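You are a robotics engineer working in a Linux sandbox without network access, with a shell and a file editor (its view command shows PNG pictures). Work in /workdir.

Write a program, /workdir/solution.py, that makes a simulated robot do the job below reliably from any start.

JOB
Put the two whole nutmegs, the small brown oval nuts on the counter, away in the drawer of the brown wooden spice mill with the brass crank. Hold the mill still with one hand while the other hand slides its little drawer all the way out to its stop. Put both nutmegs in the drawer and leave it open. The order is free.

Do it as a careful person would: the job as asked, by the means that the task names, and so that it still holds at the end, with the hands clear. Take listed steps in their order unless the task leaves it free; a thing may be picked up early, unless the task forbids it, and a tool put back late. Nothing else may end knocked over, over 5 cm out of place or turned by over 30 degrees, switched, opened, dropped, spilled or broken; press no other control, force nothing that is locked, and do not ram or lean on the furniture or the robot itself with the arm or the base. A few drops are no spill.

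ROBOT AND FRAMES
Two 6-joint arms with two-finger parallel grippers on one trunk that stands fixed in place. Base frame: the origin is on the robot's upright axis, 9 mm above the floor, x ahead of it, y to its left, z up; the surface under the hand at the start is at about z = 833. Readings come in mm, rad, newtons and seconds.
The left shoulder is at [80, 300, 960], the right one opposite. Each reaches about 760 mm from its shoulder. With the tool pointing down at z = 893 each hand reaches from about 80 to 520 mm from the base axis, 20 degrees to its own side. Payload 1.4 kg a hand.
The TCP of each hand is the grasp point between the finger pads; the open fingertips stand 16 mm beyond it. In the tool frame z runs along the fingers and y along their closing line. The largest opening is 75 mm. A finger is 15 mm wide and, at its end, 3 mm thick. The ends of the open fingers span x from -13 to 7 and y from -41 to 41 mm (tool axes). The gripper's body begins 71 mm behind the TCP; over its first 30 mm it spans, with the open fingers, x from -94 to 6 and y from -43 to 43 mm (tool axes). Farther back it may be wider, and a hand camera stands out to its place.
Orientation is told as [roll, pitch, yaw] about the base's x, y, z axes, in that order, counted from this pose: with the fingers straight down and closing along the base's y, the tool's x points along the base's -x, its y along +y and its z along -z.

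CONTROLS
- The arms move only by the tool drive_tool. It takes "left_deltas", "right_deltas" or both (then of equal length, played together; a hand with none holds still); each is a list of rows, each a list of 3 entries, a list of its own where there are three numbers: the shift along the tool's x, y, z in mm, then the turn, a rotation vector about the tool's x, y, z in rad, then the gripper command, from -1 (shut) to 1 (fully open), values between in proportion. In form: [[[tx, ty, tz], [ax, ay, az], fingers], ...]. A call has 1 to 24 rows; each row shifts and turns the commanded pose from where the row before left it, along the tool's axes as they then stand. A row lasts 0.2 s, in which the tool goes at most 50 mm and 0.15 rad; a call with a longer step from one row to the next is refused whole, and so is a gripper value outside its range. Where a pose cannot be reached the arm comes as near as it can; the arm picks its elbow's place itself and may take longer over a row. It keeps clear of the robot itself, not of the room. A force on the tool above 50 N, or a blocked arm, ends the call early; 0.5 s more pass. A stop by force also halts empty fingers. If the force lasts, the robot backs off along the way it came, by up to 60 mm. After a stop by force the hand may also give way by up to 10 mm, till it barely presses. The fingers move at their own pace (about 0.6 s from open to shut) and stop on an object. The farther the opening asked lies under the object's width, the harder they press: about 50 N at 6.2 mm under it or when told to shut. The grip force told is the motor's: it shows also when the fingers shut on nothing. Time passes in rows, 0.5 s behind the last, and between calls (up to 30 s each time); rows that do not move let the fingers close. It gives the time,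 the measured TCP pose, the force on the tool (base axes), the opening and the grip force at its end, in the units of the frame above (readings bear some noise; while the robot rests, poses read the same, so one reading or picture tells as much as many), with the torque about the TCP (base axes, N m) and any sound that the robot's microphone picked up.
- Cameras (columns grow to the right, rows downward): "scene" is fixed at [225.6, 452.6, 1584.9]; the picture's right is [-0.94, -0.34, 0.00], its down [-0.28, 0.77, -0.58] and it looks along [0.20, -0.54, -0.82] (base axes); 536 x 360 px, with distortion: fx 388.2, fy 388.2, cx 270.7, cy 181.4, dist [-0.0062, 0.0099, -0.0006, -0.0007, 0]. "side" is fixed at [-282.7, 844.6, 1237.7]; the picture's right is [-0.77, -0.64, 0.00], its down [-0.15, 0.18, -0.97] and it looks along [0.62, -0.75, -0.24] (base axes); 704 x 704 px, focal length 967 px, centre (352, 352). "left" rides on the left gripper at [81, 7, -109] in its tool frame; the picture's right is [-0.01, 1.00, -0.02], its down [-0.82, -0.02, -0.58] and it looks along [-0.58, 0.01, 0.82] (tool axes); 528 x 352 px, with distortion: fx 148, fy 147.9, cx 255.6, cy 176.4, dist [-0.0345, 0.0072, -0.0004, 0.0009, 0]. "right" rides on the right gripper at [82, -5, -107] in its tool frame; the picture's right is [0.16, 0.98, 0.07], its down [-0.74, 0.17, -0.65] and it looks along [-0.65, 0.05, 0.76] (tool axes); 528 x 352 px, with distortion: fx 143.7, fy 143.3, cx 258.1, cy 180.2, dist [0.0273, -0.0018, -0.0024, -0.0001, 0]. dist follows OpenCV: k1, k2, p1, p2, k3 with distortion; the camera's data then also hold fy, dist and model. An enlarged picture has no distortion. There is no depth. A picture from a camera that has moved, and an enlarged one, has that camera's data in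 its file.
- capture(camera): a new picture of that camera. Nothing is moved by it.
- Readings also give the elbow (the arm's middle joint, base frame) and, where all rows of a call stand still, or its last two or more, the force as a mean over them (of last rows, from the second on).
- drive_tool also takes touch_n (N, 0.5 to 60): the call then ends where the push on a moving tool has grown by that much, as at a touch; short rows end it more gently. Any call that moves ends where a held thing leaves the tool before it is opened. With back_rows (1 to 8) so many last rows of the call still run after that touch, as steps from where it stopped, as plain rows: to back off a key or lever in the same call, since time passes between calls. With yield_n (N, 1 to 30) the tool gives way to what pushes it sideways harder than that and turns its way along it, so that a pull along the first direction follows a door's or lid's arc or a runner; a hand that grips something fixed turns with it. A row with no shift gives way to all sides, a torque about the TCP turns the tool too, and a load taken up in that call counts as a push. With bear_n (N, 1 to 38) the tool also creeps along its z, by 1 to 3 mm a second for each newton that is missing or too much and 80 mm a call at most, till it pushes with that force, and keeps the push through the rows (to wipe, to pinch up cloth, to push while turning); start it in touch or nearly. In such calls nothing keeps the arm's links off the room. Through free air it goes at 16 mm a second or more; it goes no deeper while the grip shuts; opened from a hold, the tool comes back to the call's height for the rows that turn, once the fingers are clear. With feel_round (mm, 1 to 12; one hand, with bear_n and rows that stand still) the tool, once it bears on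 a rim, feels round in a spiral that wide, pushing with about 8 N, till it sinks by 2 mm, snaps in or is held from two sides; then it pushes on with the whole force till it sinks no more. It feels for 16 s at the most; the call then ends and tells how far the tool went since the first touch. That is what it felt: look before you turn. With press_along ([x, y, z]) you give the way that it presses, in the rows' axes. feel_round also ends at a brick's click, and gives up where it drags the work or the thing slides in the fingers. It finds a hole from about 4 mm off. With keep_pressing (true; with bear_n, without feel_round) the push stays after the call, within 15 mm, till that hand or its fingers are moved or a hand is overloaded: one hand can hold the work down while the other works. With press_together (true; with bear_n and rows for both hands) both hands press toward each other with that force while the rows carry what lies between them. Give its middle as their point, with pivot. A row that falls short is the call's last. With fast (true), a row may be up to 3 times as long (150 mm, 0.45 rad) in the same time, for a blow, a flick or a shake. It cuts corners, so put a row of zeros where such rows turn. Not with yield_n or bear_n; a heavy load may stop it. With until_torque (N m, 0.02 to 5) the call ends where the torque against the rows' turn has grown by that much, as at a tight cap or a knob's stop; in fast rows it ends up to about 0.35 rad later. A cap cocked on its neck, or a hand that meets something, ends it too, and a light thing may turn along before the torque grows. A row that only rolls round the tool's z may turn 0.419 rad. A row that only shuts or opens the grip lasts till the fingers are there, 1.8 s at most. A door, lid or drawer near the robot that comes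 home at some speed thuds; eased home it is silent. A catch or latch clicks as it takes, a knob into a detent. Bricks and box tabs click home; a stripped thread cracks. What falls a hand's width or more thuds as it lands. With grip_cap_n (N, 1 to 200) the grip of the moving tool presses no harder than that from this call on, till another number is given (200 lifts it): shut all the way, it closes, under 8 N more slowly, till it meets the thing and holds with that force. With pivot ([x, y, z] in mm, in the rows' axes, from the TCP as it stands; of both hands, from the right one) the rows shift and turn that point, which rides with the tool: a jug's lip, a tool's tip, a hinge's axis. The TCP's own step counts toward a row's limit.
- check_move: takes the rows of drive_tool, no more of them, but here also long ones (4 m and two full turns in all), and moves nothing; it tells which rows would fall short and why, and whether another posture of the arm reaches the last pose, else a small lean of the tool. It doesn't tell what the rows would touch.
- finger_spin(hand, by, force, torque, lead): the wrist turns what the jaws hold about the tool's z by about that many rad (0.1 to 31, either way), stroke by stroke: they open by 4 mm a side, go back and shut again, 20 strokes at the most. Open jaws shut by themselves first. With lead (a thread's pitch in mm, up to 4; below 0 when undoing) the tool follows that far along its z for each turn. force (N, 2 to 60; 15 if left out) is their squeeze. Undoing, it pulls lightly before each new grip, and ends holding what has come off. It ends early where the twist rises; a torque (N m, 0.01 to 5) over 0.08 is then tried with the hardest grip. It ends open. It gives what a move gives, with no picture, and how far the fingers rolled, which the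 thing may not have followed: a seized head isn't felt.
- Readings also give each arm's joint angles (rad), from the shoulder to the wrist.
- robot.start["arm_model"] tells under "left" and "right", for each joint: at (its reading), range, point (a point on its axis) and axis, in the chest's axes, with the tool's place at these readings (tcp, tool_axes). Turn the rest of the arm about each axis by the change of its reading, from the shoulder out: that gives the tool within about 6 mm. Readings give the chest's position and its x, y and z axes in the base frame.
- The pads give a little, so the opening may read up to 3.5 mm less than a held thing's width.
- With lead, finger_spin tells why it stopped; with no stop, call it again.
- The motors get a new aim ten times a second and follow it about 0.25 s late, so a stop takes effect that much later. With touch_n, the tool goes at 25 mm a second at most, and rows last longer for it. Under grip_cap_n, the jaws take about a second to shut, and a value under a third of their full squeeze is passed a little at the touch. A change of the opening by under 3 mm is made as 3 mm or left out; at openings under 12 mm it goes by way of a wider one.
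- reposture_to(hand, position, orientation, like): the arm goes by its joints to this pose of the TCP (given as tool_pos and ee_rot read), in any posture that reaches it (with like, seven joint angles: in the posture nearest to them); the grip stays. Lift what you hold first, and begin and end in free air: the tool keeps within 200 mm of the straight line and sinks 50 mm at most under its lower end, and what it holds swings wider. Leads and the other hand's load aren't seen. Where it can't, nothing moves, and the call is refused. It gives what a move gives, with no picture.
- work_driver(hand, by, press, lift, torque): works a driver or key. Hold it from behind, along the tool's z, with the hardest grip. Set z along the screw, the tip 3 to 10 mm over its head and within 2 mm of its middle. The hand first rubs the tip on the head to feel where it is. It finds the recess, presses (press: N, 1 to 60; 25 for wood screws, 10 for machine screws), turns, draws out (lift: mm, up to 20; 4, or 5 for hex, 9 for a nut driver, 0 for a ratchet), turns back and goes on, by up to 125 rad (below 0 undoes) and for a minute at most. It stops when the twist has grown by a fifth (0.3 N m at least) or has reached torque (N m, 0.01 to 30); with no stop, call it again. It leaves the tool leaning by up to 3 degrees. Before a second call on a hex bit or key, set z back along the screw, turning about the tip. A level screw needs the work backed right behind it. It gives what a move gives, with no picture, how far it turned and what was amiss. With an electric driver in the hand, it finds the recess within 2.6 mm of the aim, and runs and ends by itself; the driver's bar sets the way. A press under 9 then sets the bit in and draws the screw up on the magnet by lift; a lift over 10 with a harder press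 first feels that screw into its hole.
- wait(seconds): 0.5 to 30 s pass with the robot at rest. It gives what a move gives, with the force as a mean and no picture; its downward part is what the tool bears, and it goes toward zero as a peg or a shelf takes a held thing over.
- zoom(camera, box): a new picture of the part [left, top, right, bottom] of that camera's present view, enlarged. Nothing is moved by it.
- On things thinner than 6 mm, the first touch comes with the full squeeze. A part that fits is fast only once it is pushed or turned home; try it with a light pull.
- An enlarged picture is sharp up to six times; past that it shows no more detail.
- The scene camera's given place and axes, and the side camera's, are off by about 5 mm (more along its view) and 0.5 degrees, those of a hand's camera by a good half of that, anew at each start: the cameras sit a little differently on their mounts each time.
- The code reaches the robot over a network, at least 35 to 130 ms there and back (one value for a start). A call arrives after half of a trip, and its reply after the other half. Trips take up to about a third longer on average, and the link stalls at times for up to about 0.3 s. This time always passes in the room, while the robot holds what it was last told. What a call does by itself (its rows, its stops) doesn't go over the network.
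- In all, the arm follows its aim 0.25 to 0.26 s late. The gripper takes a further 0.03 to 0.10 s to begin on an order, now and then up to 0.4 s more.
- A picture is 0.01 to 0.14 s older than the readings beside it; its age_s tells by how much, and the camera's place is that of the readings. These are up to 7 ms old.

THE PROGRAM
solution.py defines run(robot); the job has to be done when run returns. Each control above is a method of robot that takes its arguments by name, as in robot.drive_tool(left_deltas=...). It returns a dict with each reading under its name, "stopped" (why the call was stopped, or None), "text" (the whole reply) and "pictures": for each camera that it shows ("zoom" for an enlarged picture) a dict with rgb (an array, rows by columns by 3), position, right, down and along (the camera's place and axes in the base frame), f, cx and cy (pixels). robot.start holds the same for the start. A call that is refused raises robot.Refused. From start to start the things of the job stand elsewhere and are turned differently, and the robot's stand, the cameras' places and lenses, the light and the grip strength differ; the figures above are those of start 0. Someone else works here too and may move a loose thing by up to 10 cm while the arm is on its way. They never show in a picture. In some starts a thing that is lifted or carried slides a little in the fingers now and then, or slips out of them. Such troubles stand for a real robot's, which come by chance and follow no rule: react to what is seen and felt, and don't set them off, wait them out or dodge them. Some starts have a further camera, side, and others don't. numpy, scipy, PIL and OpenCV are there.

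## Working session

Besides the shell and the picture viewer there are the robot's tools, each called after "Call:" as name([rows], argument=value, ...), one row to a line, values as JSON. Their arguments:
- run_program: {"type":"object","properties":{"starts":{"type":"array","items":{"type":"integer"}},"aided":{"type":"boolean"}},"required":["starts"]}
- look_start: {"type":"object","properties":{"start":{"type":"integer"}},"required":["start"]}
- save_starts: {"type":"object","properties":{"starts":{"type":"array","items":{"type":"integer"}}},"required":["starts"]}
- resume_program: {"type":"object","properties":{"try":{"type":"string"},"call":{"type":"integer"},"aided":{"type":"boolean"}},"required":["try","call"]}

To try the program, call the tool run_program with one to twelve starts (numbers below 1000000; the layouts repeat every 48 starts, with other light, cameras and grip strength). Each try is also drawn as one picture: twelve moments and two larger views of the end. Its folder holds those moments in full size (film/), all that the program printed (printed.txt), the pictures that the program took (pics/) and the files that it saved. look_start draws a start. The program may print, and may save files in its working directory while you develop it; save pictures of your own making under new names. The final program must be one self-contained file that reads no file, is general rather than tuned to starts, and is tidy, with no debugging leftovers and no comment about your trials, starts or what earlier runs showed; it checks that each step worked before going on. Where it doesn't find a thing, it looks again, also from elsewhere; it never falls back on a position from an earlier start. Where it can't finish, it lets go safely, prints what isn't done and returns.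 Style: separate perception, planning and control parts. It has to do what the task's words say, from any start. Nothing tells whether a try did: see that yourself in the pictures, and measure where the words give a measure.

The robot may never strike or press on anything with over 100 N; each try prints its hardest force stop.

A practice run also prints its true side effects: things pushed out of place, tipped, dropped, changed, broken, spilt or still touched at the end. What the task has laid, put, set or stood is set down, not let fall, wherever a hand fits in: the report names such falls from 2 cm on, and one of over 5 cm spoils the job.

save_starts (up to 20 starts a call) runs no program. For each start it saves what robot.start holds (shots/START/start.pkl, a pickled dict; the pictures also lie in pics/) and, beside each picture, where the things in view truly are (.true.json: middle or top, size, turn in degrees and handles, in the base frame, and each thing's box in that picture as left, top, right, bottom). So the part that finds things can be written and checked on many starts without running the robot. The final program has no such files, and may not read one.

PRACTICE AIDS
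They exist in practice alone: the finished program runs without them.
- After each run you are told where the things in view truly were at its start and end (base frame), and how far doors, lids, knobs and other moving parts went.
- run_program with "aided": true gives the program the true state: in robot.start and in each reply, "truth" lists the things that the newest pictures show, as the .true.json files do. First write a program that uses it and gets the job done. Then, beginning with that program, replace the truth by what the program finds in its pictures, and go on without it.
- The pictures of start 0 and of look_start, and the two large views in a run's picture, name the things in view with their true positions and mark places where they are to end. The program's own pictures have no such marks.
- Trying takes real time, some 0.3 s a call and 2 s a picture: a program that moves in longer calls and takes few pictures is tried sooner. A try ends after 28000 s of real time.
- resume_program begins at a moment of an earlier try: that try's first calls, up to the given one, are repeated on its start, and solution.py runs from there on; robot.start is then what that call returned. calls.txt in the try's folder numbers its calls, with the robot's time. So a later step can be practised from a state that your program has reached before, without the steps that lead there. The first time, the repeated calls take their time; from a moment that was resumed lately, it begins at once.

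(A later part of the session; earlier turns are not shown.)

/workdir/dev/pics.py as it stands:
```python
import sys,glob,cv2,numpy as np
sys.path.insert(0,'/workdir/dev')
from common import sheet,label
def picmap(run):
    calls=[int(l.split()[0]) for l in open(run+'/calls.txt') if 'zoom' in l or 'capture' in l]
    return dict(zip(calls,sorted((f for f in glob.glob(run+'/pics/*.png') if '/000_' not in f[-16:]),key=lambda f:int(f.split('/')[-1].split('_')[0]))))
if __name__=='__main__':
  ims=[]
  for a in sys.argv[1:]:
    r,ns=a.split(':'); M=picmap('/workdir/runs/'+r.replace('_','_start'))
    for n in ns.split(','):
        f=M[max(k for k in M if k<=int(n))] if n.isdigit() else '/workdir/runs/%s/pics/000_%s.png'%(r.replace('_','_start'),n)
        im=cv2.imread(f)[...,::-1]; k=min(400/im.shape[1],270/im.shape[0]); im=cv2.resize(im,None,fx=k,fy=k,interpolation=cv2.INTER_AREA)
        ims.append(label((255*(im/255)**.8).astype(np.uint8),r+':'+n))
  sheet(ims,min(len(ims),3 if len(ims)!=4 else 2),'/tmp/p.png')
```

Call:
run_program(starts=[183,211,221,191,225,184,187,181,164,172,155,147], aided=true)

```text
start 183: the program ran to its end; ended at 348 s after 251 calls; force stops 0; side effects: none; picture: runs/020_start183/film.png
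truly, at the start (base frame, mm): spice mill middle [653.0, -109.0, 1065.0], turned -106.0 degrees; spice mill drawer middle [631.0, -102.0, 1012.0], slid to 0.0 (shut 0.0, open 75.0); nutmeg middle [816.0, 228.0, 993.0], turned -62.0 degrees; spice mill drawer top [646.0, -107.0, 1002.0], turned -106.0 degrees; nutmeg middle [688.0, 188.0, 993.0], turned 168.0 degrees; box of bandages middle [684.0, 399.0, 1034.0], turned 150.0 degrees; spice mill crank middle [638.0, -160.0, 1173.0], turned to -0.0 degrees (shut 0.0, open 360.0); can of almonds middle [772.0, -294.0, 1036.0], turned -57.0 degrees
truly, at the end (base frame, mm): spice mill middle [652.0, -108.0, 1065.0], turned -106.0 degrees; spice mill drawer middle [559.0, -81.0, 1012.0], slid to 75.0 (shut 0.0, open 75.0); nutmeg middle [545.0, -73.0, 1012.0], turned -108.0 degrees; spice mill drawer top [574.0, -86.0, 1002.0], turned -106.0 degrees; nutmeg middle [567.0, -82.0, 1012.0], turned 179.0 degrees
truly, parts that move: spice mill drawer slides from 0 (shut) to 75 (open) mm: 0 at the start, 0 to 75 on the way, 75 at the end; spice mill crank turns from 0 (shut) to 360 (open) degrees: -0 at the start, -0 to -0 on the way, 0 at the end; open-bay cabinet drawer slides from 0 (shut) to 557 (open) mm: 0 at the start, 0 to 0 on the way, 0 at the end; wide drawer cabinet top drawer slides from 0 (shut) to 557 (open) mm: 0 at the start, 0 to 0 on the way, 0 at the end; rice cooker cook button slides from 0 (shut) to 2 (open) mm: -0 at the start, -0 to -0 on the way, -0 at the end

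start 211: the program ran to its end; ended at 660 s after 465 calls; force stops 0; side effects: nutmeg on the floor; picture: runs/020_start211/film.png
truly, at the start (base frame, mm): spice mill middle [639.0, -360.0, 1045.0], turned -141.0 degrees; spice mill drawer middle [625.0, -344.0, 993.0], slid to 0.0 (shut 0.0, open 74.0); nutmeg middle [694.0, 9.0, 974.0], turned 146.0 degrees; spice mill drawer top [635.0, -355.0, 983.0], turned -141.0 degrees; nutmeg middle [519.0, -148.0, 974.0], turned 34.0 degrees; olive oil bottle middle [276.0, 600.0, 1105.0], turned -86.0 degrees; bag of nuts middle [643.0, 433.0, 1070.0], turned -38.0 degrees; honey jar middle [558.0, -28.0, 1014.0], turned -24.0 degrees; salt bottle middle [428.0, 633.0, 1069.0], turned -106.0 degrees; spice mill crank middle [598.0, -393.0, 1150.0], turned to 0.0 degrees (shut 0.0, open 360.0); lid middle [558.0, -28.0, 1061.0], turned -24.0 degrees; wide drawer cabinet top drawer middle [726.0, 193.0, 798.0], slid to 0.0 (shut 0.0, open 547.0); box of cake mix middle [699.0, 186.0, 1061.0], turned -29.0 degrees
truly, at the end (base frame, mm): spice mill middle [641.0, -359.0, 1045.0], turned -141.0 degrees; spice mill drawer middle [581.0, -285.0, 993.0], slid to 73.5 (shut 0.0, open 74.0); nutmeg middle [442.0, 541.0, 13.0], turned 124.0 degrees; spice mill drawer top [591.0, -297.0, 983.0], turned -141.0 degrees; nutmeg middle [604.0, -283.0, 993.0], turned -19.0 degrees; olive oil bottle middle [276.0, 600.0, 1105.0], turned -86.0 degrees; salt bottle middle [428.0, 633.0, 1069.0], turned -106.0 degrees; spice mill crank middle [601.0, -393.0, 1150.0], turned to 1.1 degrees (shut 0.0, open 360.0); cooking spoon middle [372.0, 714.0, 1142.0], turned -152.0 degrees; bag of nuts middle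 [643.0, 433.0, 1070.0], turned -38.0 degrees; wood utensil crock middle [351.0, 752.0, 1063.0], turned 4.0 degrees
truly, parts that move: spice mill drawer slides from 0 (shut) to 74 (open) mm: 0 at the start, 0 to 73.6 on the way, 73.5 at the end; spice mill crank turns from 0 (shut) to 360 (open) degrees: 0 at the start, 0 to 1.1 on the way, 1.1 at the end; wide drawer cabinet top drawer slides from 0 (shut) to 547 (open) mm: 0 at the start, 0 to 0 on the way, 0 at the end; rice cooker cook button slides from 0 (shut) to 2 (open) mm: -0 at the start, -0 to -0 on the way, -0 at the end; open-bay cabinet drawer slides from 0 (shut) to 547 (open) mm: 0 at the start, 0 to 0 on the way, 0 at the end; blender speed dial turns from 0 (shut) to 120 (open) degrees: 0 at the start, 0 to 0 on the way, 0 at the end
Setback: no hand can take a nutmeg to the drawer.
Setback: the right hand does not see what it reaches for.
Setback: the right hand does not see what it reaches for.
Setback: no further nutmeg is to be seen.
Setback: no further nutmeg is to be seen.
Setback: no further nutmeg is to be seen.
Setback: no hand can take a nutmeg to the drawer.
Not done: only 1 of the nutmegs went in.
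Not done: the result was not checked.

start 221: the program ran to its end; ended at 452 s after 340 calls; force stops 0; side effects: none; picture: runs/020_start221/film.png
truly, at the start (base frame, mm): spice mill middle [522.0, -154.0, 962.0], turned -144.0 degrees; spice mill drawer middle [511.0, -138.0, 915.0], slid to 0.0 (shut 0.0, open 67.0); nutmeg middle [704.0, 129.0, 897.0], turned 129.0 degrees; spice mill drawer top [519.0, -149.0, 905.0], turned -144.0 degrees; nutmeg middle [436.0, 230.0, 897.0], turned -70.0 degrees; can of green lentils middle [545.0, 174.0, 945.0], turned 74.0 degrees; slice of bread middle [427.0, -700.0, 909.0]; strawberry middle [543.0, -469.0, 906.0], turned 65.0 degrees; strawberry middle [562.0, -424.0, 906.0], turned -165.0 degrees; strawberry middle [586.0, -476.0, 907.0], turned 113.0 degrees; spice mill crank middle [483.0, -182.0, 1059.0], turned to 0.0 degrees (shut 0.0, open 360.0); berry dish middle [592.0, -451.0, 900.0], turned -5.0 degrees; bottle of fish sauce middle [613.0, 45.0, 984.0], turned 108.0 degrees; strawberry middle [612.0, -429.0, 907.0], turned -29.0 degrees; slice of bread middle [418.0, -815.0, 909.0]; bread board middle [418.0, -814.0, 895.0], turned -5.0 degrees
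truly, at the end (base frame, mm): spice mill middle [520.0, -153.0, 962.0], turned -144.0 degrees; spice mill drawer middle [469.0, -83.0, 915.0], slid to 67.5 (shut 0.0, open 67.0); nutmeg middle [489.0, -68.0, 914.0], turned 126.0 degrees; spice mill drawer top [477.0, -94.0, 905.0], turned -144.0 degrees; nutmeg middle [476.0, -94.0, 915.0], turned -99.0 degrees; spice mill crank middle [482.0, -181.0, 1059.0], turned to -0.0 degrees (shut 0.0, open 360.0); can of green lentils middle [545.0, 174.0, 945.0], turned 74.0 degrees; strawberry middle [543.0, -469.0, 906.0], turned 65.0 degrees; strawberry middle [562.0, -424.0, 906.0], turned -165.0 degrees; strawberry middle [586.0, -476.0, 907.0], turned 113.0 degrees; berry dish middle [592.0, -451.0, 900.0], turned -5.0 degrees; slice of bread middle [427.0, -700.0, 909.0]
truly, parts that move: spice mill drawer slides from 0 (shut) to 67 (open) mm: 0 at the start, 0 to 67.5 on the way, 67.5 at the end; spice mill crank turns from 0 (shut) to 360 (open) degrees: 0 at the start, 0 to 0 on the way, -0 at the end; open-bay cabinet drawer slides from 0 (shut) to 501 (open) mm: 0 at the start, 0 to 0 on the way, 0 at the end; blender speed dial turns from 0 (shut) to 120 (open) degrees: 0 at the start, 0 to 0 on the way, 0 at the end; rice cooker cook button slides from 0 (shut) to 1 (open) mm: -0 at the start, -0 to -0 on the way, -0 at the end; blender jug beater turns from 0 (shut) to 360 (open) degrees: 0 at the start, 0 to 0 on the way, 0 at the end; wide drawer cabinet top drawer slides from 0 (shut) to 501 (open) mm: 0 at the start, 0 to 0 on the way, 0 at the end
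Setback: the left hand does not see what it reaches for.
Setback: the nutmeg is not between the fingers.
Setback: no hand can take a nutmeg to the drawer.
Setback: the nutmeg is not between the fingers.

start 191: the program ran to its end; ended at 410 s after 299 calls; force stops 0; side effects: none; picture: runs/020_start191/film.png
truly, at the start (base frame, mm): spice mill middle [535.0, -521.0, 1029.0], turned 64.0 degrees; spice mill drawer middle [555.0, -531.0, 978.0], slid to 0.0 (shut 0.0, open 73.0); nutmeg middle [602.0, -365.0, 959.0], turned -50.0 degrees; spice mill drawer top [541.0, -524.0, 968.0], turned 64.0 degrees; nutmeg middle [542.0, -261.0, 959.0], turned -69.0 degrees; bottle of iced tea middle [317.0, -609.0, 1072.0], turned -84.0 degrees; spice mill crank middle [557.0, -475.0, 1135.0], turned to 0.0 degrees (shut 0.0, open 360.0); open-bay cabinet drawer middle [416.0, -720.0, 784.0], slid to 0.0 (shut 0.0, open 544.0); strawberry middle [258.0, -885.0, 968.0], turned 160.0 degrees
truly, at the end (base frame, mm): spice mill middle [540.0, -516.0, 1029.0], turned 65.0 degrees; spice mill drawer middle [626.0, -556.0, 978.0], slid to 73.2 (shut 0.0, open 73.0); nutmeg middle [637.0, -561.0, 977.0], turned 162.0 degrees; spice mill drawer top [612.0, -549.0, 968.0], turned 65.0 degrees; nutmeg middle [633.0, -534.0, 977.0], turned -62.0 degrees; bottle of iced tea middle [317.0, -609.0, 1072.0], turned -84.0 degrees; spice mill crank middle [562.0, -469.0, 1135.0], turned to -0.1 degrees (shut 0.0, open 360.0); jar of sesame middle [601.0, -145.0, 1001.0], turned 5.0 degrees
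truly, parts that move: spice mill drawer slides from 0 (shut) to 73 (open) mm: 0 at the start, 0 to 73.2 on the way, 73.2 at the end; spice mill crank turns from 0 (shut) to 360 (open) degrees: 0 at the start, -0.1 to 0 on the way, -0.1 at the end; open-bay cabinet drawer slides from 0 (shut) to 544 (open) mm: 0 at the start, 0 to 0 on the way, 0 at the end; rice cooker cook button slides from 0 (shut) to 2 (open) mm: -0 at the start, -0 to -0 on the way, -0 at the end; blender speed dial turns from 0 (shut) to 120 (open) degrees: 0 at the start, 0 to 0 on the way, 0 at the end; blender jug beater turns from 0 (shut) to 360 (open) degrees: 0 at the start, 0 to 0 on the way, 0 at the end; blender drive turns from 0 (shut) to 180 (open) degrees: -0 at the start, -0 to -0 on the way, -0 at the end; wide drawer cabinet top drawer slides from 0 (shut) to 544 (open) mm: 0 at the start, 0 to 0 on the way, 0 at the end
Setback: the left hand does not see what it reaches for.

start 225: the program ran to its end; ended at 447 s after 307 calls; force stops 0; side effects: none; picture: runs/020_start225/film.png
truly, at the start (base frame, mm): spice mill middle [514.0, -78.0, 1064.0], turned 179.0 degrees; spice mill drawer middle [514.0, -56.0, 1011.0], slid to 0.0 (shut 0.0, open 75.0); nutmeg middle [674.0, 66.0, 992.0], turned 79.0 degrees; spice mill drawer top [514.0, -71.0, 1001.0], turned 179.0 degrees; nutmeg middle [590.0, 225.0, 992.0], turned 98.0 degrees; bag of nuts middle [571.0, 670.0, 1090.0], turned -36.0 degrees; spice mill crank middle [461.0, -77.0, 1172.0], turned to 0.0 degrees (shut 0.0, open 360.0); salt bottle middle [344.0, 865.0, 1088.0], turned -104.0 degrees; open-bay cabinet drawer middle [733.0, -258.0, 814.0], slid to 0.0 (shut 0.0, open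 556.0)
truly, at the end (base frame, mm): spice mill middle [515.0, -79.0, 1064.0], turned -179.0 degrees; spice mill drawer middle [515.0, -57.0, 1011.0], slid to 0.0 (shut 0.0, open 75.0); nutmeg middle [674.0, 66.0, 992.0], turned 79.0 degrees; nutmeg middle [590.0, 225.0, 992.0], turned 98.0 degrees; spice mill crank middle [482.0, -37.0, 1172.0], turned to -52.2 degrees (shut 0.0, open 360.0)
truly, parts that move: spice mill drawer slides from 0 (shut) to 75 (open) mm: 0 at the start, 0 to 0 on the way, 0 at the end; spice mill crank turns from 0 (shut) to 360 (open) degrees: 0 at the start, -66.7 to 0 on the way, -52.2 at the end; open-bay cabinet drawer slides from 0 (shut) to 556 (open) mm: 0 at the start, 0 to 0 on the way, 0 at the end; wide drawer cabinet top drawer slides from 0 (shut) to 556 (open) mm: 0 at the start, 0 to 0 on the way, 0 at the end; rice cooker cook button slides from 0 (shut) to 2 (open) mm: -0 at the start, -0 to -0 on the way, -0 at the end
Setback: the drawer's knob is not between the fingers.
Setback: the drawer's knob is not between the fingers.
Setback: the right hand was held up on its approach.
Setback: the left hand does not see what it reaches for.
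Setback: the drawer's knob is not between the fingers.
Setback: the left hand does not see what it reaches for.
Setback: the left hand was held up on its approach.
Not done: the drawer is not out to its stop.
Not done: only 0 of the nutmegs went in.
Not done: the result was not checked.

start 184: the program ran to its end; ended at 465 s after 366 calls; force stops 0; side effects: none; picture: runs/020_start184/film.png
truly, at the start (base frame, mm): spice mill middle [371.0, 733.0, 1061.0], turned -57.0 degrees; spice mill drawer middle [353.0, 721.0, 1008.0], slid to 0.0 (shut 0.0, open 75.0); nutmeg middle [63.0, 808.0, 989.0], turned -126.0 degrees; nutmeg middle [74.0, 655.0, 989.0], turned -29.0 degrees
truly, at the end (base frame, mm): spice mill middle [369.0, 736.0, 1061.0], turned -55.0 degrees; spice mill drawer middle [289.0, 681.0, 1008.0], slid to 75.1 (shut 0.0, open 75.0); nutmeg middle [287.0, 659.0, 1009.0], turned -180.0 degrees; spice mill drawer top [302.0, 690.0, 998.0], turned -55.0 degrees; nutmeg middle [300.0, 688.0, 1009.0], turned -74.0 degrees; spice mill crank middle [410.0, 701.0, 1169.0], turned to 14.8 degrees (shut 0.0, open 360.0); long grain rice box middle [-115.0, 634.0, 1070.0], turned -170.0 degrees
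truly, parts that move: spice mill drawer slides from 0 (shut) to 75 (open) mm: 0 at the start, 0 to 75.1 on the way, 75.1 at the end; spice mill crank turns from 0 (shut) to 360 (open) degrees: 0 at the start, 0 to 14.8 on the way, 14.8 at the end; blender speed dial turns from 0 (shut) to 120 (open) degrees: 0 at the start, 0 to 0 on the way, 0 at the end; open-bay cabinet drawer slides from 0 (shut) to 558 (open) mm: 0 at the start, 0 to 0 on the way, 0 at the end; blender jug beater turns from 0 (shut) to 360 (open) degrees: -0 at the start, -0 to -0 on the way, -0 at the end; rice cooker cook button slides from 0 (shut) to 2 (open) mm: -0 at the start, -0 to -0 on the way, -0 at the end; wide drawer cabinet top drawer slides from 0 (shut) to 558 (open) mm: 0 at the start, 0 to 0 on the way, 0 at the end
Setback: stopped in row 9 (left hand): the held thing left the tool; the commanded pose is now the measured one.

start 187: the program ran to its end; ended at 412 s after 300 calls; force stops 0; side effects: none; picture: runs/020_start187/film.png
truly, at the start (base frame, mm): spice mill middle [458.0, 638.0, 1031.0], turned -72.0 degrees; spice mill drawer middle [438.0, 631.0, 980.0], slid to 0.0 (shut 0.0, open 73.0); nutmeg middle [58.0, 832.0, 962.0], turned 56.0 degrees; nutmeg middle [81.0, 665.0, 962.0], turned -148.0 degrees; spice mill crank middle [475.0, 589.0, 1137.0], turned to 0.0 degrees (shut 0.0, open 360.0); teaspoon middle [37.0, 777.0, 756.0], turned -6.0 degrees; teaspoon middle [-13.0, 783.0, 756.0], turned -8.0 degrees; wide drawer cabinet top drawer middle [-118.0, 774.0, 787.0], slid to 0.0 (shut 0.0, open 543.0)
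truly, at the end (base frame, mm): spice mill middle [460.0, 639.0, 1031.0], turned -72.0 degrees; spice mill drawer middle [371.0, 609.0, 980.0], slid to 73.0 (shut 0.0, open 73.0); nutmeg middle [379.0, 582.0, 981.0], turned 12.0 degrees; spice mill drawer top [385.0, 614.0, 970.0], turned -72.0 degrees; nutmeg middle [361.0, 601.0, 979.0], turned 96.0 degrees; spice mill crank middle [477.0, 590.0, 1137.0], turned to -0.0 degrees (shut 0.0, open 360.0)
truly, parts that move: spice mill drawer slides from 0 (shut) to 73 (open) mm: 0 at the start, 0 to 73 on the way, 73 at the end; spice mill crank turns from 0 (shut) to 360 (open) degrees: 0 at the start, 0 to 0 on the way, -0 at the end; wide drawer cabinet top drawer slides from 0 (shut) to 543 (open) mm: 0 at the start, 0 to 0 on the way, 0 at the end; rice cooker cook button slides from 0 (shut) to 2 (open) mm: -0 at the start, -0 to -0 on the way, -0 at the end; blender speed dial turns from 0 (shut) to 120 (open) degrees: 0 at the start, 0 to 0 on the way, 0 at the end; open-bay cabinet drawer slides from 0 (shut) to 543 (open) mm: 0 at the start, 0 to 0 on the way, 0 at the end; blender jug beater turns from 0 (shut) to 360 (open) degrees: 0 at the start, 0 to 0 on the way, 0 at the end

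start 181: the program ran to its end; ended at 463 s after 317 calls; force stops 0; side effects: none; picture: runs/020_start181/film.png
truly, at the start (base frame, mm): spice mill middle [245.0, -686.0, 1050.0], turned -61.0 degrees; spice mill drawer middle [226.0, -697.0, 998.0], slid to 0.0 (shut 0.0, open 74.0); nutmeg middle [475.0, -587.0, 980.0], turned 149.0 degrees; nutmeg middle [562.0, -472.0, 980.0], turned 13.0 degrees; spice mill crank middle [270.0, -732.0, 1157.0], turned to 0.0 degrees (shut 0.0, open 360.0); olive oil bottle middle [633.0, 290.0, 1111.0], turned -129.0 degrees; bottle of iced tea middle [410.0, -414.0, 1093.0], turned 9.0 degrees; open-bay cabinet drawer middle [263.0, -847.0, 804.0], slid to 0.0 (shut 0.0, open 548.0)
truly, at the end (base frame, mm): spice mill middle [250.0, -687.0, 1050.0], turned -60.0 degrees; spice mill drawer middle [168.0, -734.0, 998.0], slid to 72.5 (shut 0.0, open 74.0); nutmeg middle [182.0, -744.0, 998.0], turned -138.0 degrees; spice mill drawer top [181.0, -726.0, 988.0], turned -60.0 degrees; nutmeg middle [169.0, -764.0, 998.0], turned -3.0 degrees; bottle of iced tea middle [410.0, -414.0, 1093.0], turned 9.0 degrees; olive oil bottle middle [633.0, 290.0, 1111.0], turned -129.0 degrees; spice mill crank middle [276.0, -733.0, 1157.0], turned to 0.3 degrees (shut 0.0, open 360.0)
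truly, parts that move: spice mill drawer slides from 0 (shut) to 74 (open) mm: 0 at the start, 0 to 73.8 on the way, 72.5 at the end; spice mill crank turns from 0 (shut) to 360 (open) degrees: 0 at the start, -0.4 to 0.4 on the way, 0.3 at the end; open-bay cabinet drawer slides from 0 (shut) to 548 (open) mm: 0 at the start, 0 to 0 on the way, 0 at the end; blender speed dial turns from 0 (shut) to 120 (open) degrees: 0 at the start, 0 to 0 on the way, 0 at the end; rice cooker cook button slides from 0 (shut) to 2 (open) mm: -0 at the start, -0 to -0 on the way, -0 at the end; blender jug beater turns from 0 (shut) to 360 (open) degrees: 0 at the start, 0 to 0 on the way, 0 at the end; wide drawer cabinet top drawer slides from 0 (shut) to 548 (open) mm: 0 at the start, 0 to 0 on the way, 0 at the end

start 164: the program ran to its end; ended at 483 s after 364 calls; force stops 0; side effects: none; picture: runs/020_start164/film.png
truly, at the start (base frame, mm): spice mill middle [367.0, 598.0, 1050.0], turned 178.0 degrees; spice mill drawer middle [367.0, 620.0, 999.0], slid to 0.0 (shut 0.0, open 74.0); nutmeg middle [363.0, 809.0, 980.0], turned -50.0 degrees; nutmeg middle [170.0, 609.0, 980.0], turned 49.0 degrees; spice mill crank middle [315.0, 600.0, 1156.0], turned to 0.0 degrees (shut 0.0, open 360.0); box of wafers middle [520.0, 396.0, 1048.0], turned 82.0 degrees; wide drawer cabinet top drawer middle [95.0, 910.0, 804.0], slid to 0.0 (shut 0.0, open 546.0); baking powder tin middle [595.0, 556.0, 1036.0], turned 139.0 degrees; lid middle [595.0, 556.0, 1096.0], turned 139.0 degrees
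truly, at the end (base frame, mm): spice mill middle [355.0, 597.0, 1050.0], turned 172.0 degrees; spice mill drawer middle [368.0, 692.0, 999.0], slid to 73.5 (shut 0.0, open 74.0); nutmeg middle [384.0, 676.0, 999.0], turned 87.0 degrees; spice mill drawer top [366.0, 676.0, 988.0], turned 172.0 degrees; nutmeg middle [343.0, 680.0, 998.0], turned 121.0 degrees; box of wafers middle [520.0, 396.0, 1048.0], turned 82.0 degrees; spice mill crank middle [303.0, 606.0, 1156.0], turned to -1.1 degrees (shut 0.0, open 360.0); baking powder tin middle [595.0, 556.0, 1036.0], turned 139.0 degrees; lid middle [595.0, 556.0, 1096.0], turned 139.0 degrees
truly, parts that move: spice mill drawer slides from 0 (shut) to 74 (open) mm: 0 at the start, 0 to 73.5 on the way, 73.5 at the end; spice mill crank turns from 0 (shut) to 360 (open) degrees: 0 at the start, -1.2 to 0 on the way, -1.1 at the end; wide drawer cabinet top drawer slides from 0 (shut) to 546 (open) mm: 0 at the start, 0 to 0 on the way, 0 at the end; rice cooker cook button slides from 0 (shut) to 2 (open) mm: -0 at the start, -0 to -0 on the way, -0 at the end; open-bay cabinet drawer slides from 0 (shut) to 546 (open) mm: 0 at the start, 0 to 0 on the way, 0 at the end

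start 172: the program ran to its end; ended at 469 s after 352 calls; force stops 0; side effects: none; picture: runs/020_start172/film.png
truly, at the start (base frame, mm): spice mill middle [458.0, 493.0, 1055.0], turned 101.0 degrees; spice mill drawer middle [480.0, 497.0, 1002.0], slid to 0.0 (shut 0.0, open 75.0); nutmeg middle [412.0, 704.0, 983.0], turned 37.0 degrees; nutmeg middle [263.0, 781.0, 983.0], turned -74.0 degrees; jar of turmeric middle [702.0, 464.0, 1026.0], turned 34.0 degrees; spice mill crank middle [448.0, 545.0, 1163.0], turned to 0.0 degrees (shut 0.0, open 360.0); can of sweet corn middle [210.0, 651.0, 1031.0], turned 123.0 degrees
truly, at the end (base frame, mm): spice mill middle [457.0, 516.0, 1055.0], turned 95.0 degrees; spice mill drawer middle [553.0, 524.0, 1002.0], slid to 74.7 (shut 0.0, open 75.0); nutmeg middle [543.0, 519.0, 1003.0], turned 170.0 degrees; spice mill drawer top [537.0, 523.0, 992.0], turned 95.0 degrees; nutmeg middle [558.0, 548.0, 1002.0], turned -3.0 degrees; can of sweet corn middle [210.0, 651.0, 1031.0], turned 123.0 degrees; spice mill crank middle [453.0, 569.0, 1163.0], turned to -0.8 degrees (shut 0.0, open 360.0)
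truly, parts that move: spice mill drawer slides from 0 (shut) to 75 (open) mm: 0 at the start, 0 to 74.8 on the way, 74.7 at the end; spice mill crank turns from 0 (shut) to 360 (open) degrees: 0 at the start, -0.8 to 0 on the way, -0.8 at the end; open-bay cabinet drawer slides from 0 (shut) to 556 (open) mm: 0 at the start, 0 to 0 on the way, 0 at the end; rice cooker cook button slides from 0 (shut) to 2 (open) mm: -0 at the start, -0 to -0 on the way, -0 at the end; blender speed dial turns from 0 (shut) to 120 (open) degrees: 0 at the start, 0 to 0 on the way, 0 at the end; wide drawer cabinet top drawer slides from 0 (shut) to 556 (open) mm: 0 at the start, 0 to 0 on the way, 0 at the end

start 155: the program ran to its end; ended at 341 s after 256 calls; force stops 0; side effects: none; picture: runs/020_start155/film.png
truly, at the start (base frame, mm): spice mill middle [333.0, -549.0, 1057.0], turned 82.0 degrees; spice mill drawer middle [354.0, -552.0, 1005.0], slid to 0.0 (shut 0.0, open 75.0); nutmeg middle [601.0, -454.0, 986.0], turned -115.0 degrees; nutmeg middle [524.0, -307.0, 986.0], turned 16.0 degrees; jar of plum jam middle [746.0, -342.0, 1026.0], turned -45.0 degrees; spice mill crank middle [340.0, -496.0, 1165.0], turned to 0.0 degrees (shut 0.0, open 360.0); wide drawer cabinet top drawer middle [762.0, -271.0, 807.0], slid to 0.0 (shut 0.0, open 557.0); olive oil bottle middle [727.0, 345.0, 1119.0], turned -131.0 degrees; clay dish middle [768.0, -646.0, 991.0], turned -41.0 degrees
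truly, at the end (base frame, mm): spice mill middle [320.0, -537.0, 1057.0], turned 94.0 degrees; spice mill drawer middle [417.0, -531.0, 1005.0], slid to 74.9 (shut 0.0, open 75.0); nutmeg middle [406.0, -531.0, 1005.0], turned -99.0 degrees; spice mill drawer top [402.0, -532.0, 994.0], turned 94.0 degrees; nutmeg middle [425.0, -558.0, 1004.0], turned -23.0 degrees; spice mill crank middle [317.0, -484.0, 1165.0], turned to -0.0 degrees (shut 0.0, open 360.0)
truly, parts that move: spice mill drawer slides from 0 (shut) to 75 (open) mm: 0 at the start, 0 to 74.9 on the way, 74.9 at the end; spice mill crank turns from 0 (shut) to 360 (open) degrees: 0 at the start, 0 to 0 on the way, -0 at the end; wide drawer cabinet top drawer slides from 0 (shut) to 557 (open) mm: 0 at the start, 0 to 0 on the way, 0 at the end; open-bay cabinet drawer slides from 0 (shut) to 557 (open) mm: 0 at the start, 0 to 0 on the way, 0 at the end; rice cooker cook button slides from 0 (shut) to 2 (open) mm: -0 at the start, -0 to -0 on the way, -0 at the end

start 147: the program ran to its end; ended at 391 s after 287 calls; force stops 0; side effects: none; picture: runs/020_start147/film.png
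truly, at the start (base frame, mm): spice mill middle [384.0, 638.0, 1055.0], turned 83.0 degrees; spice mill drawer middle [406.0, 636.0, 1003.0], slid to 0.0 (shut 0.0, open 75.0); nutmeg middle [273.0, 847.0, 984.0], turned 59.0 degrees; nutmeg middle [144.0, 639.0, 984.0], turned 102.0 degrees; spice mill crank middle [391.0, 691.0, 1163.0], turned to 0.0 degrees (shut 0.0, open 360.0); box of biscotti middle [11.0, 851.0, 1064.0], turned -65.0 degrees; open-bay cabinet drawer middle [539.0, 568.0, 806.0], slid to 0.0 (shut 0.0, open 554.0)
truly, at the end (base frame, mm): spice mill middle [382.0, 643.0, 1055.0], turned 78.0 degrees; spice mill drawer middle [476.0, 623.0, 1003.0], slid to 74.6 (shut 0.0, open 75.0); nutmeg middle [470.0, 609.0, 1002.0], turned 78.0 degrees; spice mill drawer top [461.0, 626.0, 992.0], turned 78.0 degrees; nutmeg middle [476.0, 633.0, 1002.0], turned -164.0 degrees; spice mill crank middle [393.0, 695.0, 1163.0], turned to 0.0 degrees (shut 0.0, open 360.0)
truly, parts that move: spice mill drawer slides from 0 (shut) to 75 (open) mm: 0 at the start, 0 to 74.6 on the way, 74.6 at the end; spice mill crank turns from 0 (shut) to 360 (open) degrees: 0 at the start, 0 to 0 on the way, 0 at the end; open-bay cabinet drawer slides from 0 (shut) to 554 (open) mm: 0 at the start, 0 to 0 on the way, 0 at the end; rice cooker cook button slides from 0 (shut) to 2 (open) mm: -0 at the start, -0 to -0 on the way, -0 at the end; blender speed dial turns from 0 (shut) to 120 (open) degrees: 0 at the start, 0 to 0 on the way, 0 at the end; wide drawer cabinet top drawer slides from 0 (shut) to 554 (open) mm: 0 at the start, 0 to 0 on the way, 0 at the end
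```

```bash
cd /workdir; python dev/ev.py 020_225 | head -60; cat dev/v.sh
```

```text
020_225 L33: survey7 take37(crank -35) pull49 BACK63 pull76 BACK87 rel96 survey105 take121(crank -30) BACK126 survey139 take154 pull165 BACK169 rel176 survey185 take201 pull211 BACK222 pull235 BACK238 rel245 survey254 take270(crank 13) BACK277 survey290 | #62 Setback: the drawer's knob is not between the fingers. #86 Setback: the drawer's knob is not between the fingers. #125 Setback: the right hand was held up on its approach. #168 Setback: the left hand does not see what it reaches for. #221 Setback: the drawer's knob is not between the fingers. #237 Setback: the left hand does not see what it reaches for. #276 Setback: the left hand was held up on its approach. #307 Not done: the drawer is not out to its stop. #307 Not done: only 0 of the nutmegs went in. #307 Not done: the result was not checked. #307 END t 446.8 cpu 90
#!/bin/sh
# v.sh RUN_START from to [all]
f=/workdir/runs/$(echo $1 | sed 's/_/_start/')/out.txt
awk -v a=${2:-0} -v b=${3:-99999} '{n=$1; sub(/#/,"",n); if (n+0>=a && n+0<=b || $1 !~ /^#/) print}' $f | { if [ -z "$4" ]; then grep -v "way_to\| \. "; else grep -v way_to; fi; } | sed 's/see_mill -> //; s/z0 tilt0 //; s/ (foot [0-9]* tilt 0)//; s/ s[01]\.[0-9]*//; s/  */ /g; s/\[ /[/g; s/ \]/]/g; s/slide -\?0\.[0-9] //; s/yaw-\?0 //; s/\. / /g;s/\.\]/]/g' | sed 's# crank -\?0/360##; s# drawer 0/[0-9]*##; s#ERR ##; s#move -> ##; s# deg##; s# ok##' | cut -c1-190
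```

```bash
cd /workdir && python dev/ev.py 020_211 | head -60; python dev/ev.py 020_183 | head -40
```

```text
020_211 L19: survey7 take37 LIFT50 down70 pull78(drawer 73) LIFT125 down143 rel152 pick157 set173(fall 15) BACK188 survey197 pick209 set229(fall 11) pick239 BACK243 survey253 pick265 BACK269 survey278 BACK312 survey321 BACK353 survey362 BACK396 survey405 BACK425 survey434 | #187 Setback: no hand can take a nutmeg to the drawer. #242 Setback: the right hand does not see what it reaches for. #268 Setback: the right hand does not see what it reaches for. #311 Setback: no further nutmeg is to be seen. #352 Setback: no further nutmeg is to be seen. #395 Setback: no further nutmeg is to be seen. #424 Setback: no hand can take a nutmeg to the drawer. #465 Not done: only 1 of the nutmegs went in. #465 Not done: the result was not checked. #465 END t 659.5 cpu 129
020_183 L39: survey7 take33 pull47(drawer 75) rel113 pick118 set135(fall 27) ROLL153 survey168 ROLL180 survey198 pick210 set225(fall 22) | #251 END t 342.5 cpu 58
```

```bash
cd /workdir && dev/v.sh 020_225 36 90 all
```

```text
#36 scene 184/0.67 184/0.67 slide -1.7 [1.6 -1.9 -2.7] yaw90 
#36 right 225/0.81 slide -1.7 [1.7 -1.6 -2.4] yaw90 
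#36 left 77/0.73 slide -1.7 [2 -1.9 -2.2] yaw90 
#36 side 230/0.75 slide -2.2 [2.1 -2 -2.2] yaw90 
#36 see_drawer -> -2.2 
#36 open_drawer 
 #36 opening -> r m-0.7 n1 d0 t0 
 #36 clearing -> None 
 #36 take_mill 
 #36 approach right merit -0.7 z[0.3 0.8 -0.6] y[-0.9 0 -0.5]
 #37  r n18 t70 [443 -85.8 1162.1] F [-4.9 -3.2 -6] w 26.1 0 
 #38 right 124/0.65 111/0.59 slide -2.3 [2.1 -1.7 -1.1] yaw90 crank -13/360 
 #39  r n1 t72 [446.4 -80.2 1165.4] F [-6.6 -3.4 -7.4] w 26.1 0 
 #39 2.8 mm 0.4 
 #40 right 120/0.68 97/0.58 slide -2.2 [2.4 -1.8 -1.1] yaw90 crank -17/360 
 #41  r n5 t74 [455 -76.1 1151.8] F [-1.6 -0.7 1.4] w 26.1 0 
 #42  r n2 t75 [458.4 -78.5 1141.8] F [2.2 1.8 3] w 26.1 0 
 #42 1.3 mm 0.2 
 #43 right 128/0.57 121/0.55 slide -2.2 [3.1 -1.8 -1.7] yaw90 crank -35/360 
 #44  r n7 t77 [471.1 -79.7 1114.3] F [0.2 0.1 1.7] w 26.1 0 
 #45  r n2 t78 [472.1 -78.8 1115.2] F [-3.6 -0.8 -3.9] w 26.1 0 
 #46  r n1 t79 [472.2 -79.9 1118.4] F [-2.1 0.1 -4.1] w 26.1 0 
 #46 1.0 mm 0.1 
 #47  r n3 t81 [472.1 -80.5 1118.6] F [0.6 0.7 -0.5] w 6.1 56 
 #48 right NO 84/0.39 79/0.38 
 #48 pull_drawer ['left']
 #49  r n14 t85 [471.1 -80.9 1114.8] F [-0.8 0.6 6.4] w 6.1 57 
 #49 approach left merit -0.3 z[0.8 -0.5 -0.4] y[0 0.6 -0.8]
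 #50  l n16 t89 [391.1 -52.5 1033.5] F [-1.4 3 0.1] w 38.9 0 
 #51 left 97/0.80 slide -2.2 @515,-79,-180 [3.7 -1.6 -1.3] yaw90 crank -35/360 
 #52  l n1 t90 [392.1 -55.2 1032.5] F [0.3 2.5 -2.4] w 38.9 0 
 #53  l n1 t91 [393.1 -56.8 1035.3] F [-0.2 1.3 0.8] w 38.9 0 
 #53 0.9 mm 0.3 
 #54 left 106/0.78 slide -2.2 [4.2 -1.5 -1.6] yaw90 crank -35/360 
 #55  l n5 t93 [409 -68.2 1026.4] F [-2.7 3.2 0.1] w 38.9 0 
 #56  l n1 t94 [410.5 -68.3 1026.5] F [-6.5 4.4 -1.8] w 38.9 0 
 #57  l n1 t95 [412.5 -68.5 1030.9] F [-0.2 0.8 0.2] w 38.9 0 
 #58  l n1 t96 [412 -68.3 1029.3] F [-0.2 -1.1 0.6] w 38.9 0 
 #58 1.1 mm 0.3 
 #59 left 93/0.72 93/0.71 slide -2.2 [4.6 -1.3 -1.8] yaw90 crank -35/360 
 #60  l n6 t98 [428.6 -77.1 1017.9] F [-3.4 2.4 -1.6] w 38.9 0 
 #61  l n1 t99 [429.5 -78.2 1021.8] F [-2 1.8 0.1] w 38.9 0 
 #61 0.4 mm 0.2 
 #62  l n3 t100 [429.5 -78.2 1021.7] F [-2.2 0.5 -0.8] w 0.0 43 
#62 PRINT Setback: the drawer's knob is not between the fingers.
#62 recover 
 #64  l n1 t102 [429.4 -78.2 1021.9] F [0.8 -1.5 1.1] w 0.0 44 
 #65  l n3 t104 [429.3 -78.2 1021.8] F [1 -2 1.4] w 9.9 0 
 #66  l n7 t106 [395.2 -55.9 1036.7] F [3.9 -4 0.7] w 9.9 0 
 #66 1.9 mm 0.4 
 #66 answer_pull -> 0.0 
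 #67 scene 160/0.67 162/0.68 slide -2.2 [3.6 -1.9 -2] yaw90 crank -35/360 
 #68 side 200/0.73 slide -2.3 [3.7 -1.9 -2] yaw90 crank -35/360 
 #69 left 101/0.71 116/0.71 slide -2.3 [3.7 -2 -2.2] yaw90 crank -35/360 
 #70 right NO 33/0.16 54/0.24 
 #71  l n16 t112 [220.2 335.6 1032.4] F [1.5 -1.9 1.2] w 9.9 0 
 #75 scene 157/0.66 155/0.65 slide -1.9 [3.7 -2 -2.2] yaw90 crank -35/360 
 #75 right NO 79/0.38 78/0.32 
 #75 left 69/0.68 74/0.73 slide -1.9 [3.7 -2.1 -2] yaw90 crank -35/360 
 #75 side 206/0.74 slide -2.4 [3.7 -2.1 -2] yaw90 crank -35/360 
 #75 see_drawer -> -2.4 
#75 open_drawer 
 #75 opening -> r m0.0 n1 d0 t0 
 #75 take_mill 
 #75 pull_drawer ['left']
 #75 approach left merit -0.5 z[0.7 -0.6 -0.3] y[-0.1 0.3 -0.9]
 #76  l n20 t120 [389.9 -59.3 1034.5] F [-2 0.2 0.6] w 38.9 0 
 #77 left 93/0.82 slide -2.3 [3.7 -2.2 -2] yaw90 crank -35/360 
 #78  l n1 t121 [389.8 -57.3 1027.9] F [-0.4 0 2] w 38.9 0 
 #78 2.5 mm 0.2 
 #79 left 85/0.74 slide -2.4 [3.8 -2.2 -2.1] yaw90 crank -35/360 
 #80  l n5 t123 [409.4 -66.1 1022.6] F [-3.8 2.3 -0.5] w 38.9 0 
 #81  l n1 t124 [409.5 -68.5 1024.3] F [-3.6 4.4 -0.5] w 38.9 0 
 #81 1.6 mm 0.3 
 #82 left 75/0.68 73/0.63 slide -2.4 [3.9 -2.3 -2] yaw90 crank -35/360 
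 #83  l n6 t126 [428.4 -78.4 1019.6] F [-3.5 2.1 0.5] w 38.9 0 
 #84  l n1 t127 [429.9 -78.5 1021.7] F [-2.5 1.1 0.4] w 38.9 0 
 #85  l n1 t128 [429.6 -79.7 1021.7] F [-2.8 3.1 -0.1] w 38.9 0 
 #85 0.7 mm 0.1 
 #86  l n3 t129 [429.4 -80 1021.9] F [-2.8 2.6 -0.7] w 0.0 44 
#86 PRINT Setback: the drawer's knob is not between the fingers.
#86 recover 
 #88  l n1 t132 [429.1 -80.2 1022.2] F [1.6 -1.2 0.3] w 0.0 43 
 #89  l n3 t133 [429.3 -80 1022.1] F [0.7 -1 1.1] w 9.9 0 
 #90  l n7 t135 [391.1 -57.4 1030.1] F [3.3 -2.8 -0.6] w 9.9 0 
 #90 1.4 mm 0.6 
 #90 answer_pull -> 0.0 
```

```bash
cd /workdir && dev/v.sh 020_225 0 35; python dev/pics.py 020_225:1,2,33,34,35,36
```

```text
#2 lock_on -> scene True 136/0.55 180/0.73 109/0.40 129/0.57 @514,-78,179 [2 -12.1 -12.8] yaw90 
#6 survey (2,)
 #7 scene 180/0.65 180/0.65 [2 -12.1 -12.5] yaw90 
 #9 side 213/0.73 [0.9 -8.1 -8] yaw90 
 #11 left 130/0.81 [-0.4 -7.5 -6.8] yaw90 
 #13 right 111/0.78 [1.4 -5.5 -5.3] yaw90 
 #14 chart -> [[3.0, -5.0, -5.0], [2.0, -6.0, -5.0]] 
 #17 left 150/0.63 147/0.61 [2.7 -4.3 -4.4] yaw90 
 #19 chart -> [[4.0, -4.0, -4.0], [3.0, -4.0, -4.0]] 
 #22 right 124/0.54 126/0.55 [1.1 -1.7 -3.3] yaw90 
 #24 chart -> [[3.0, -3.0, -2.0], [1.0, -2.0, -2.0]] 
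 #26 left NO 12/0.41 14/0.26 
 #27 chart -> [[3.0, -3.0, -2.0], [1.0, -2.0, -2.0]] 
 #30 left 85/0.89 [1.7 -2 -2.7] yaw90 
 #31 chart -> [[3.0, -3.0, -2.0], [2.0, -3.0, -2.0]] 
```

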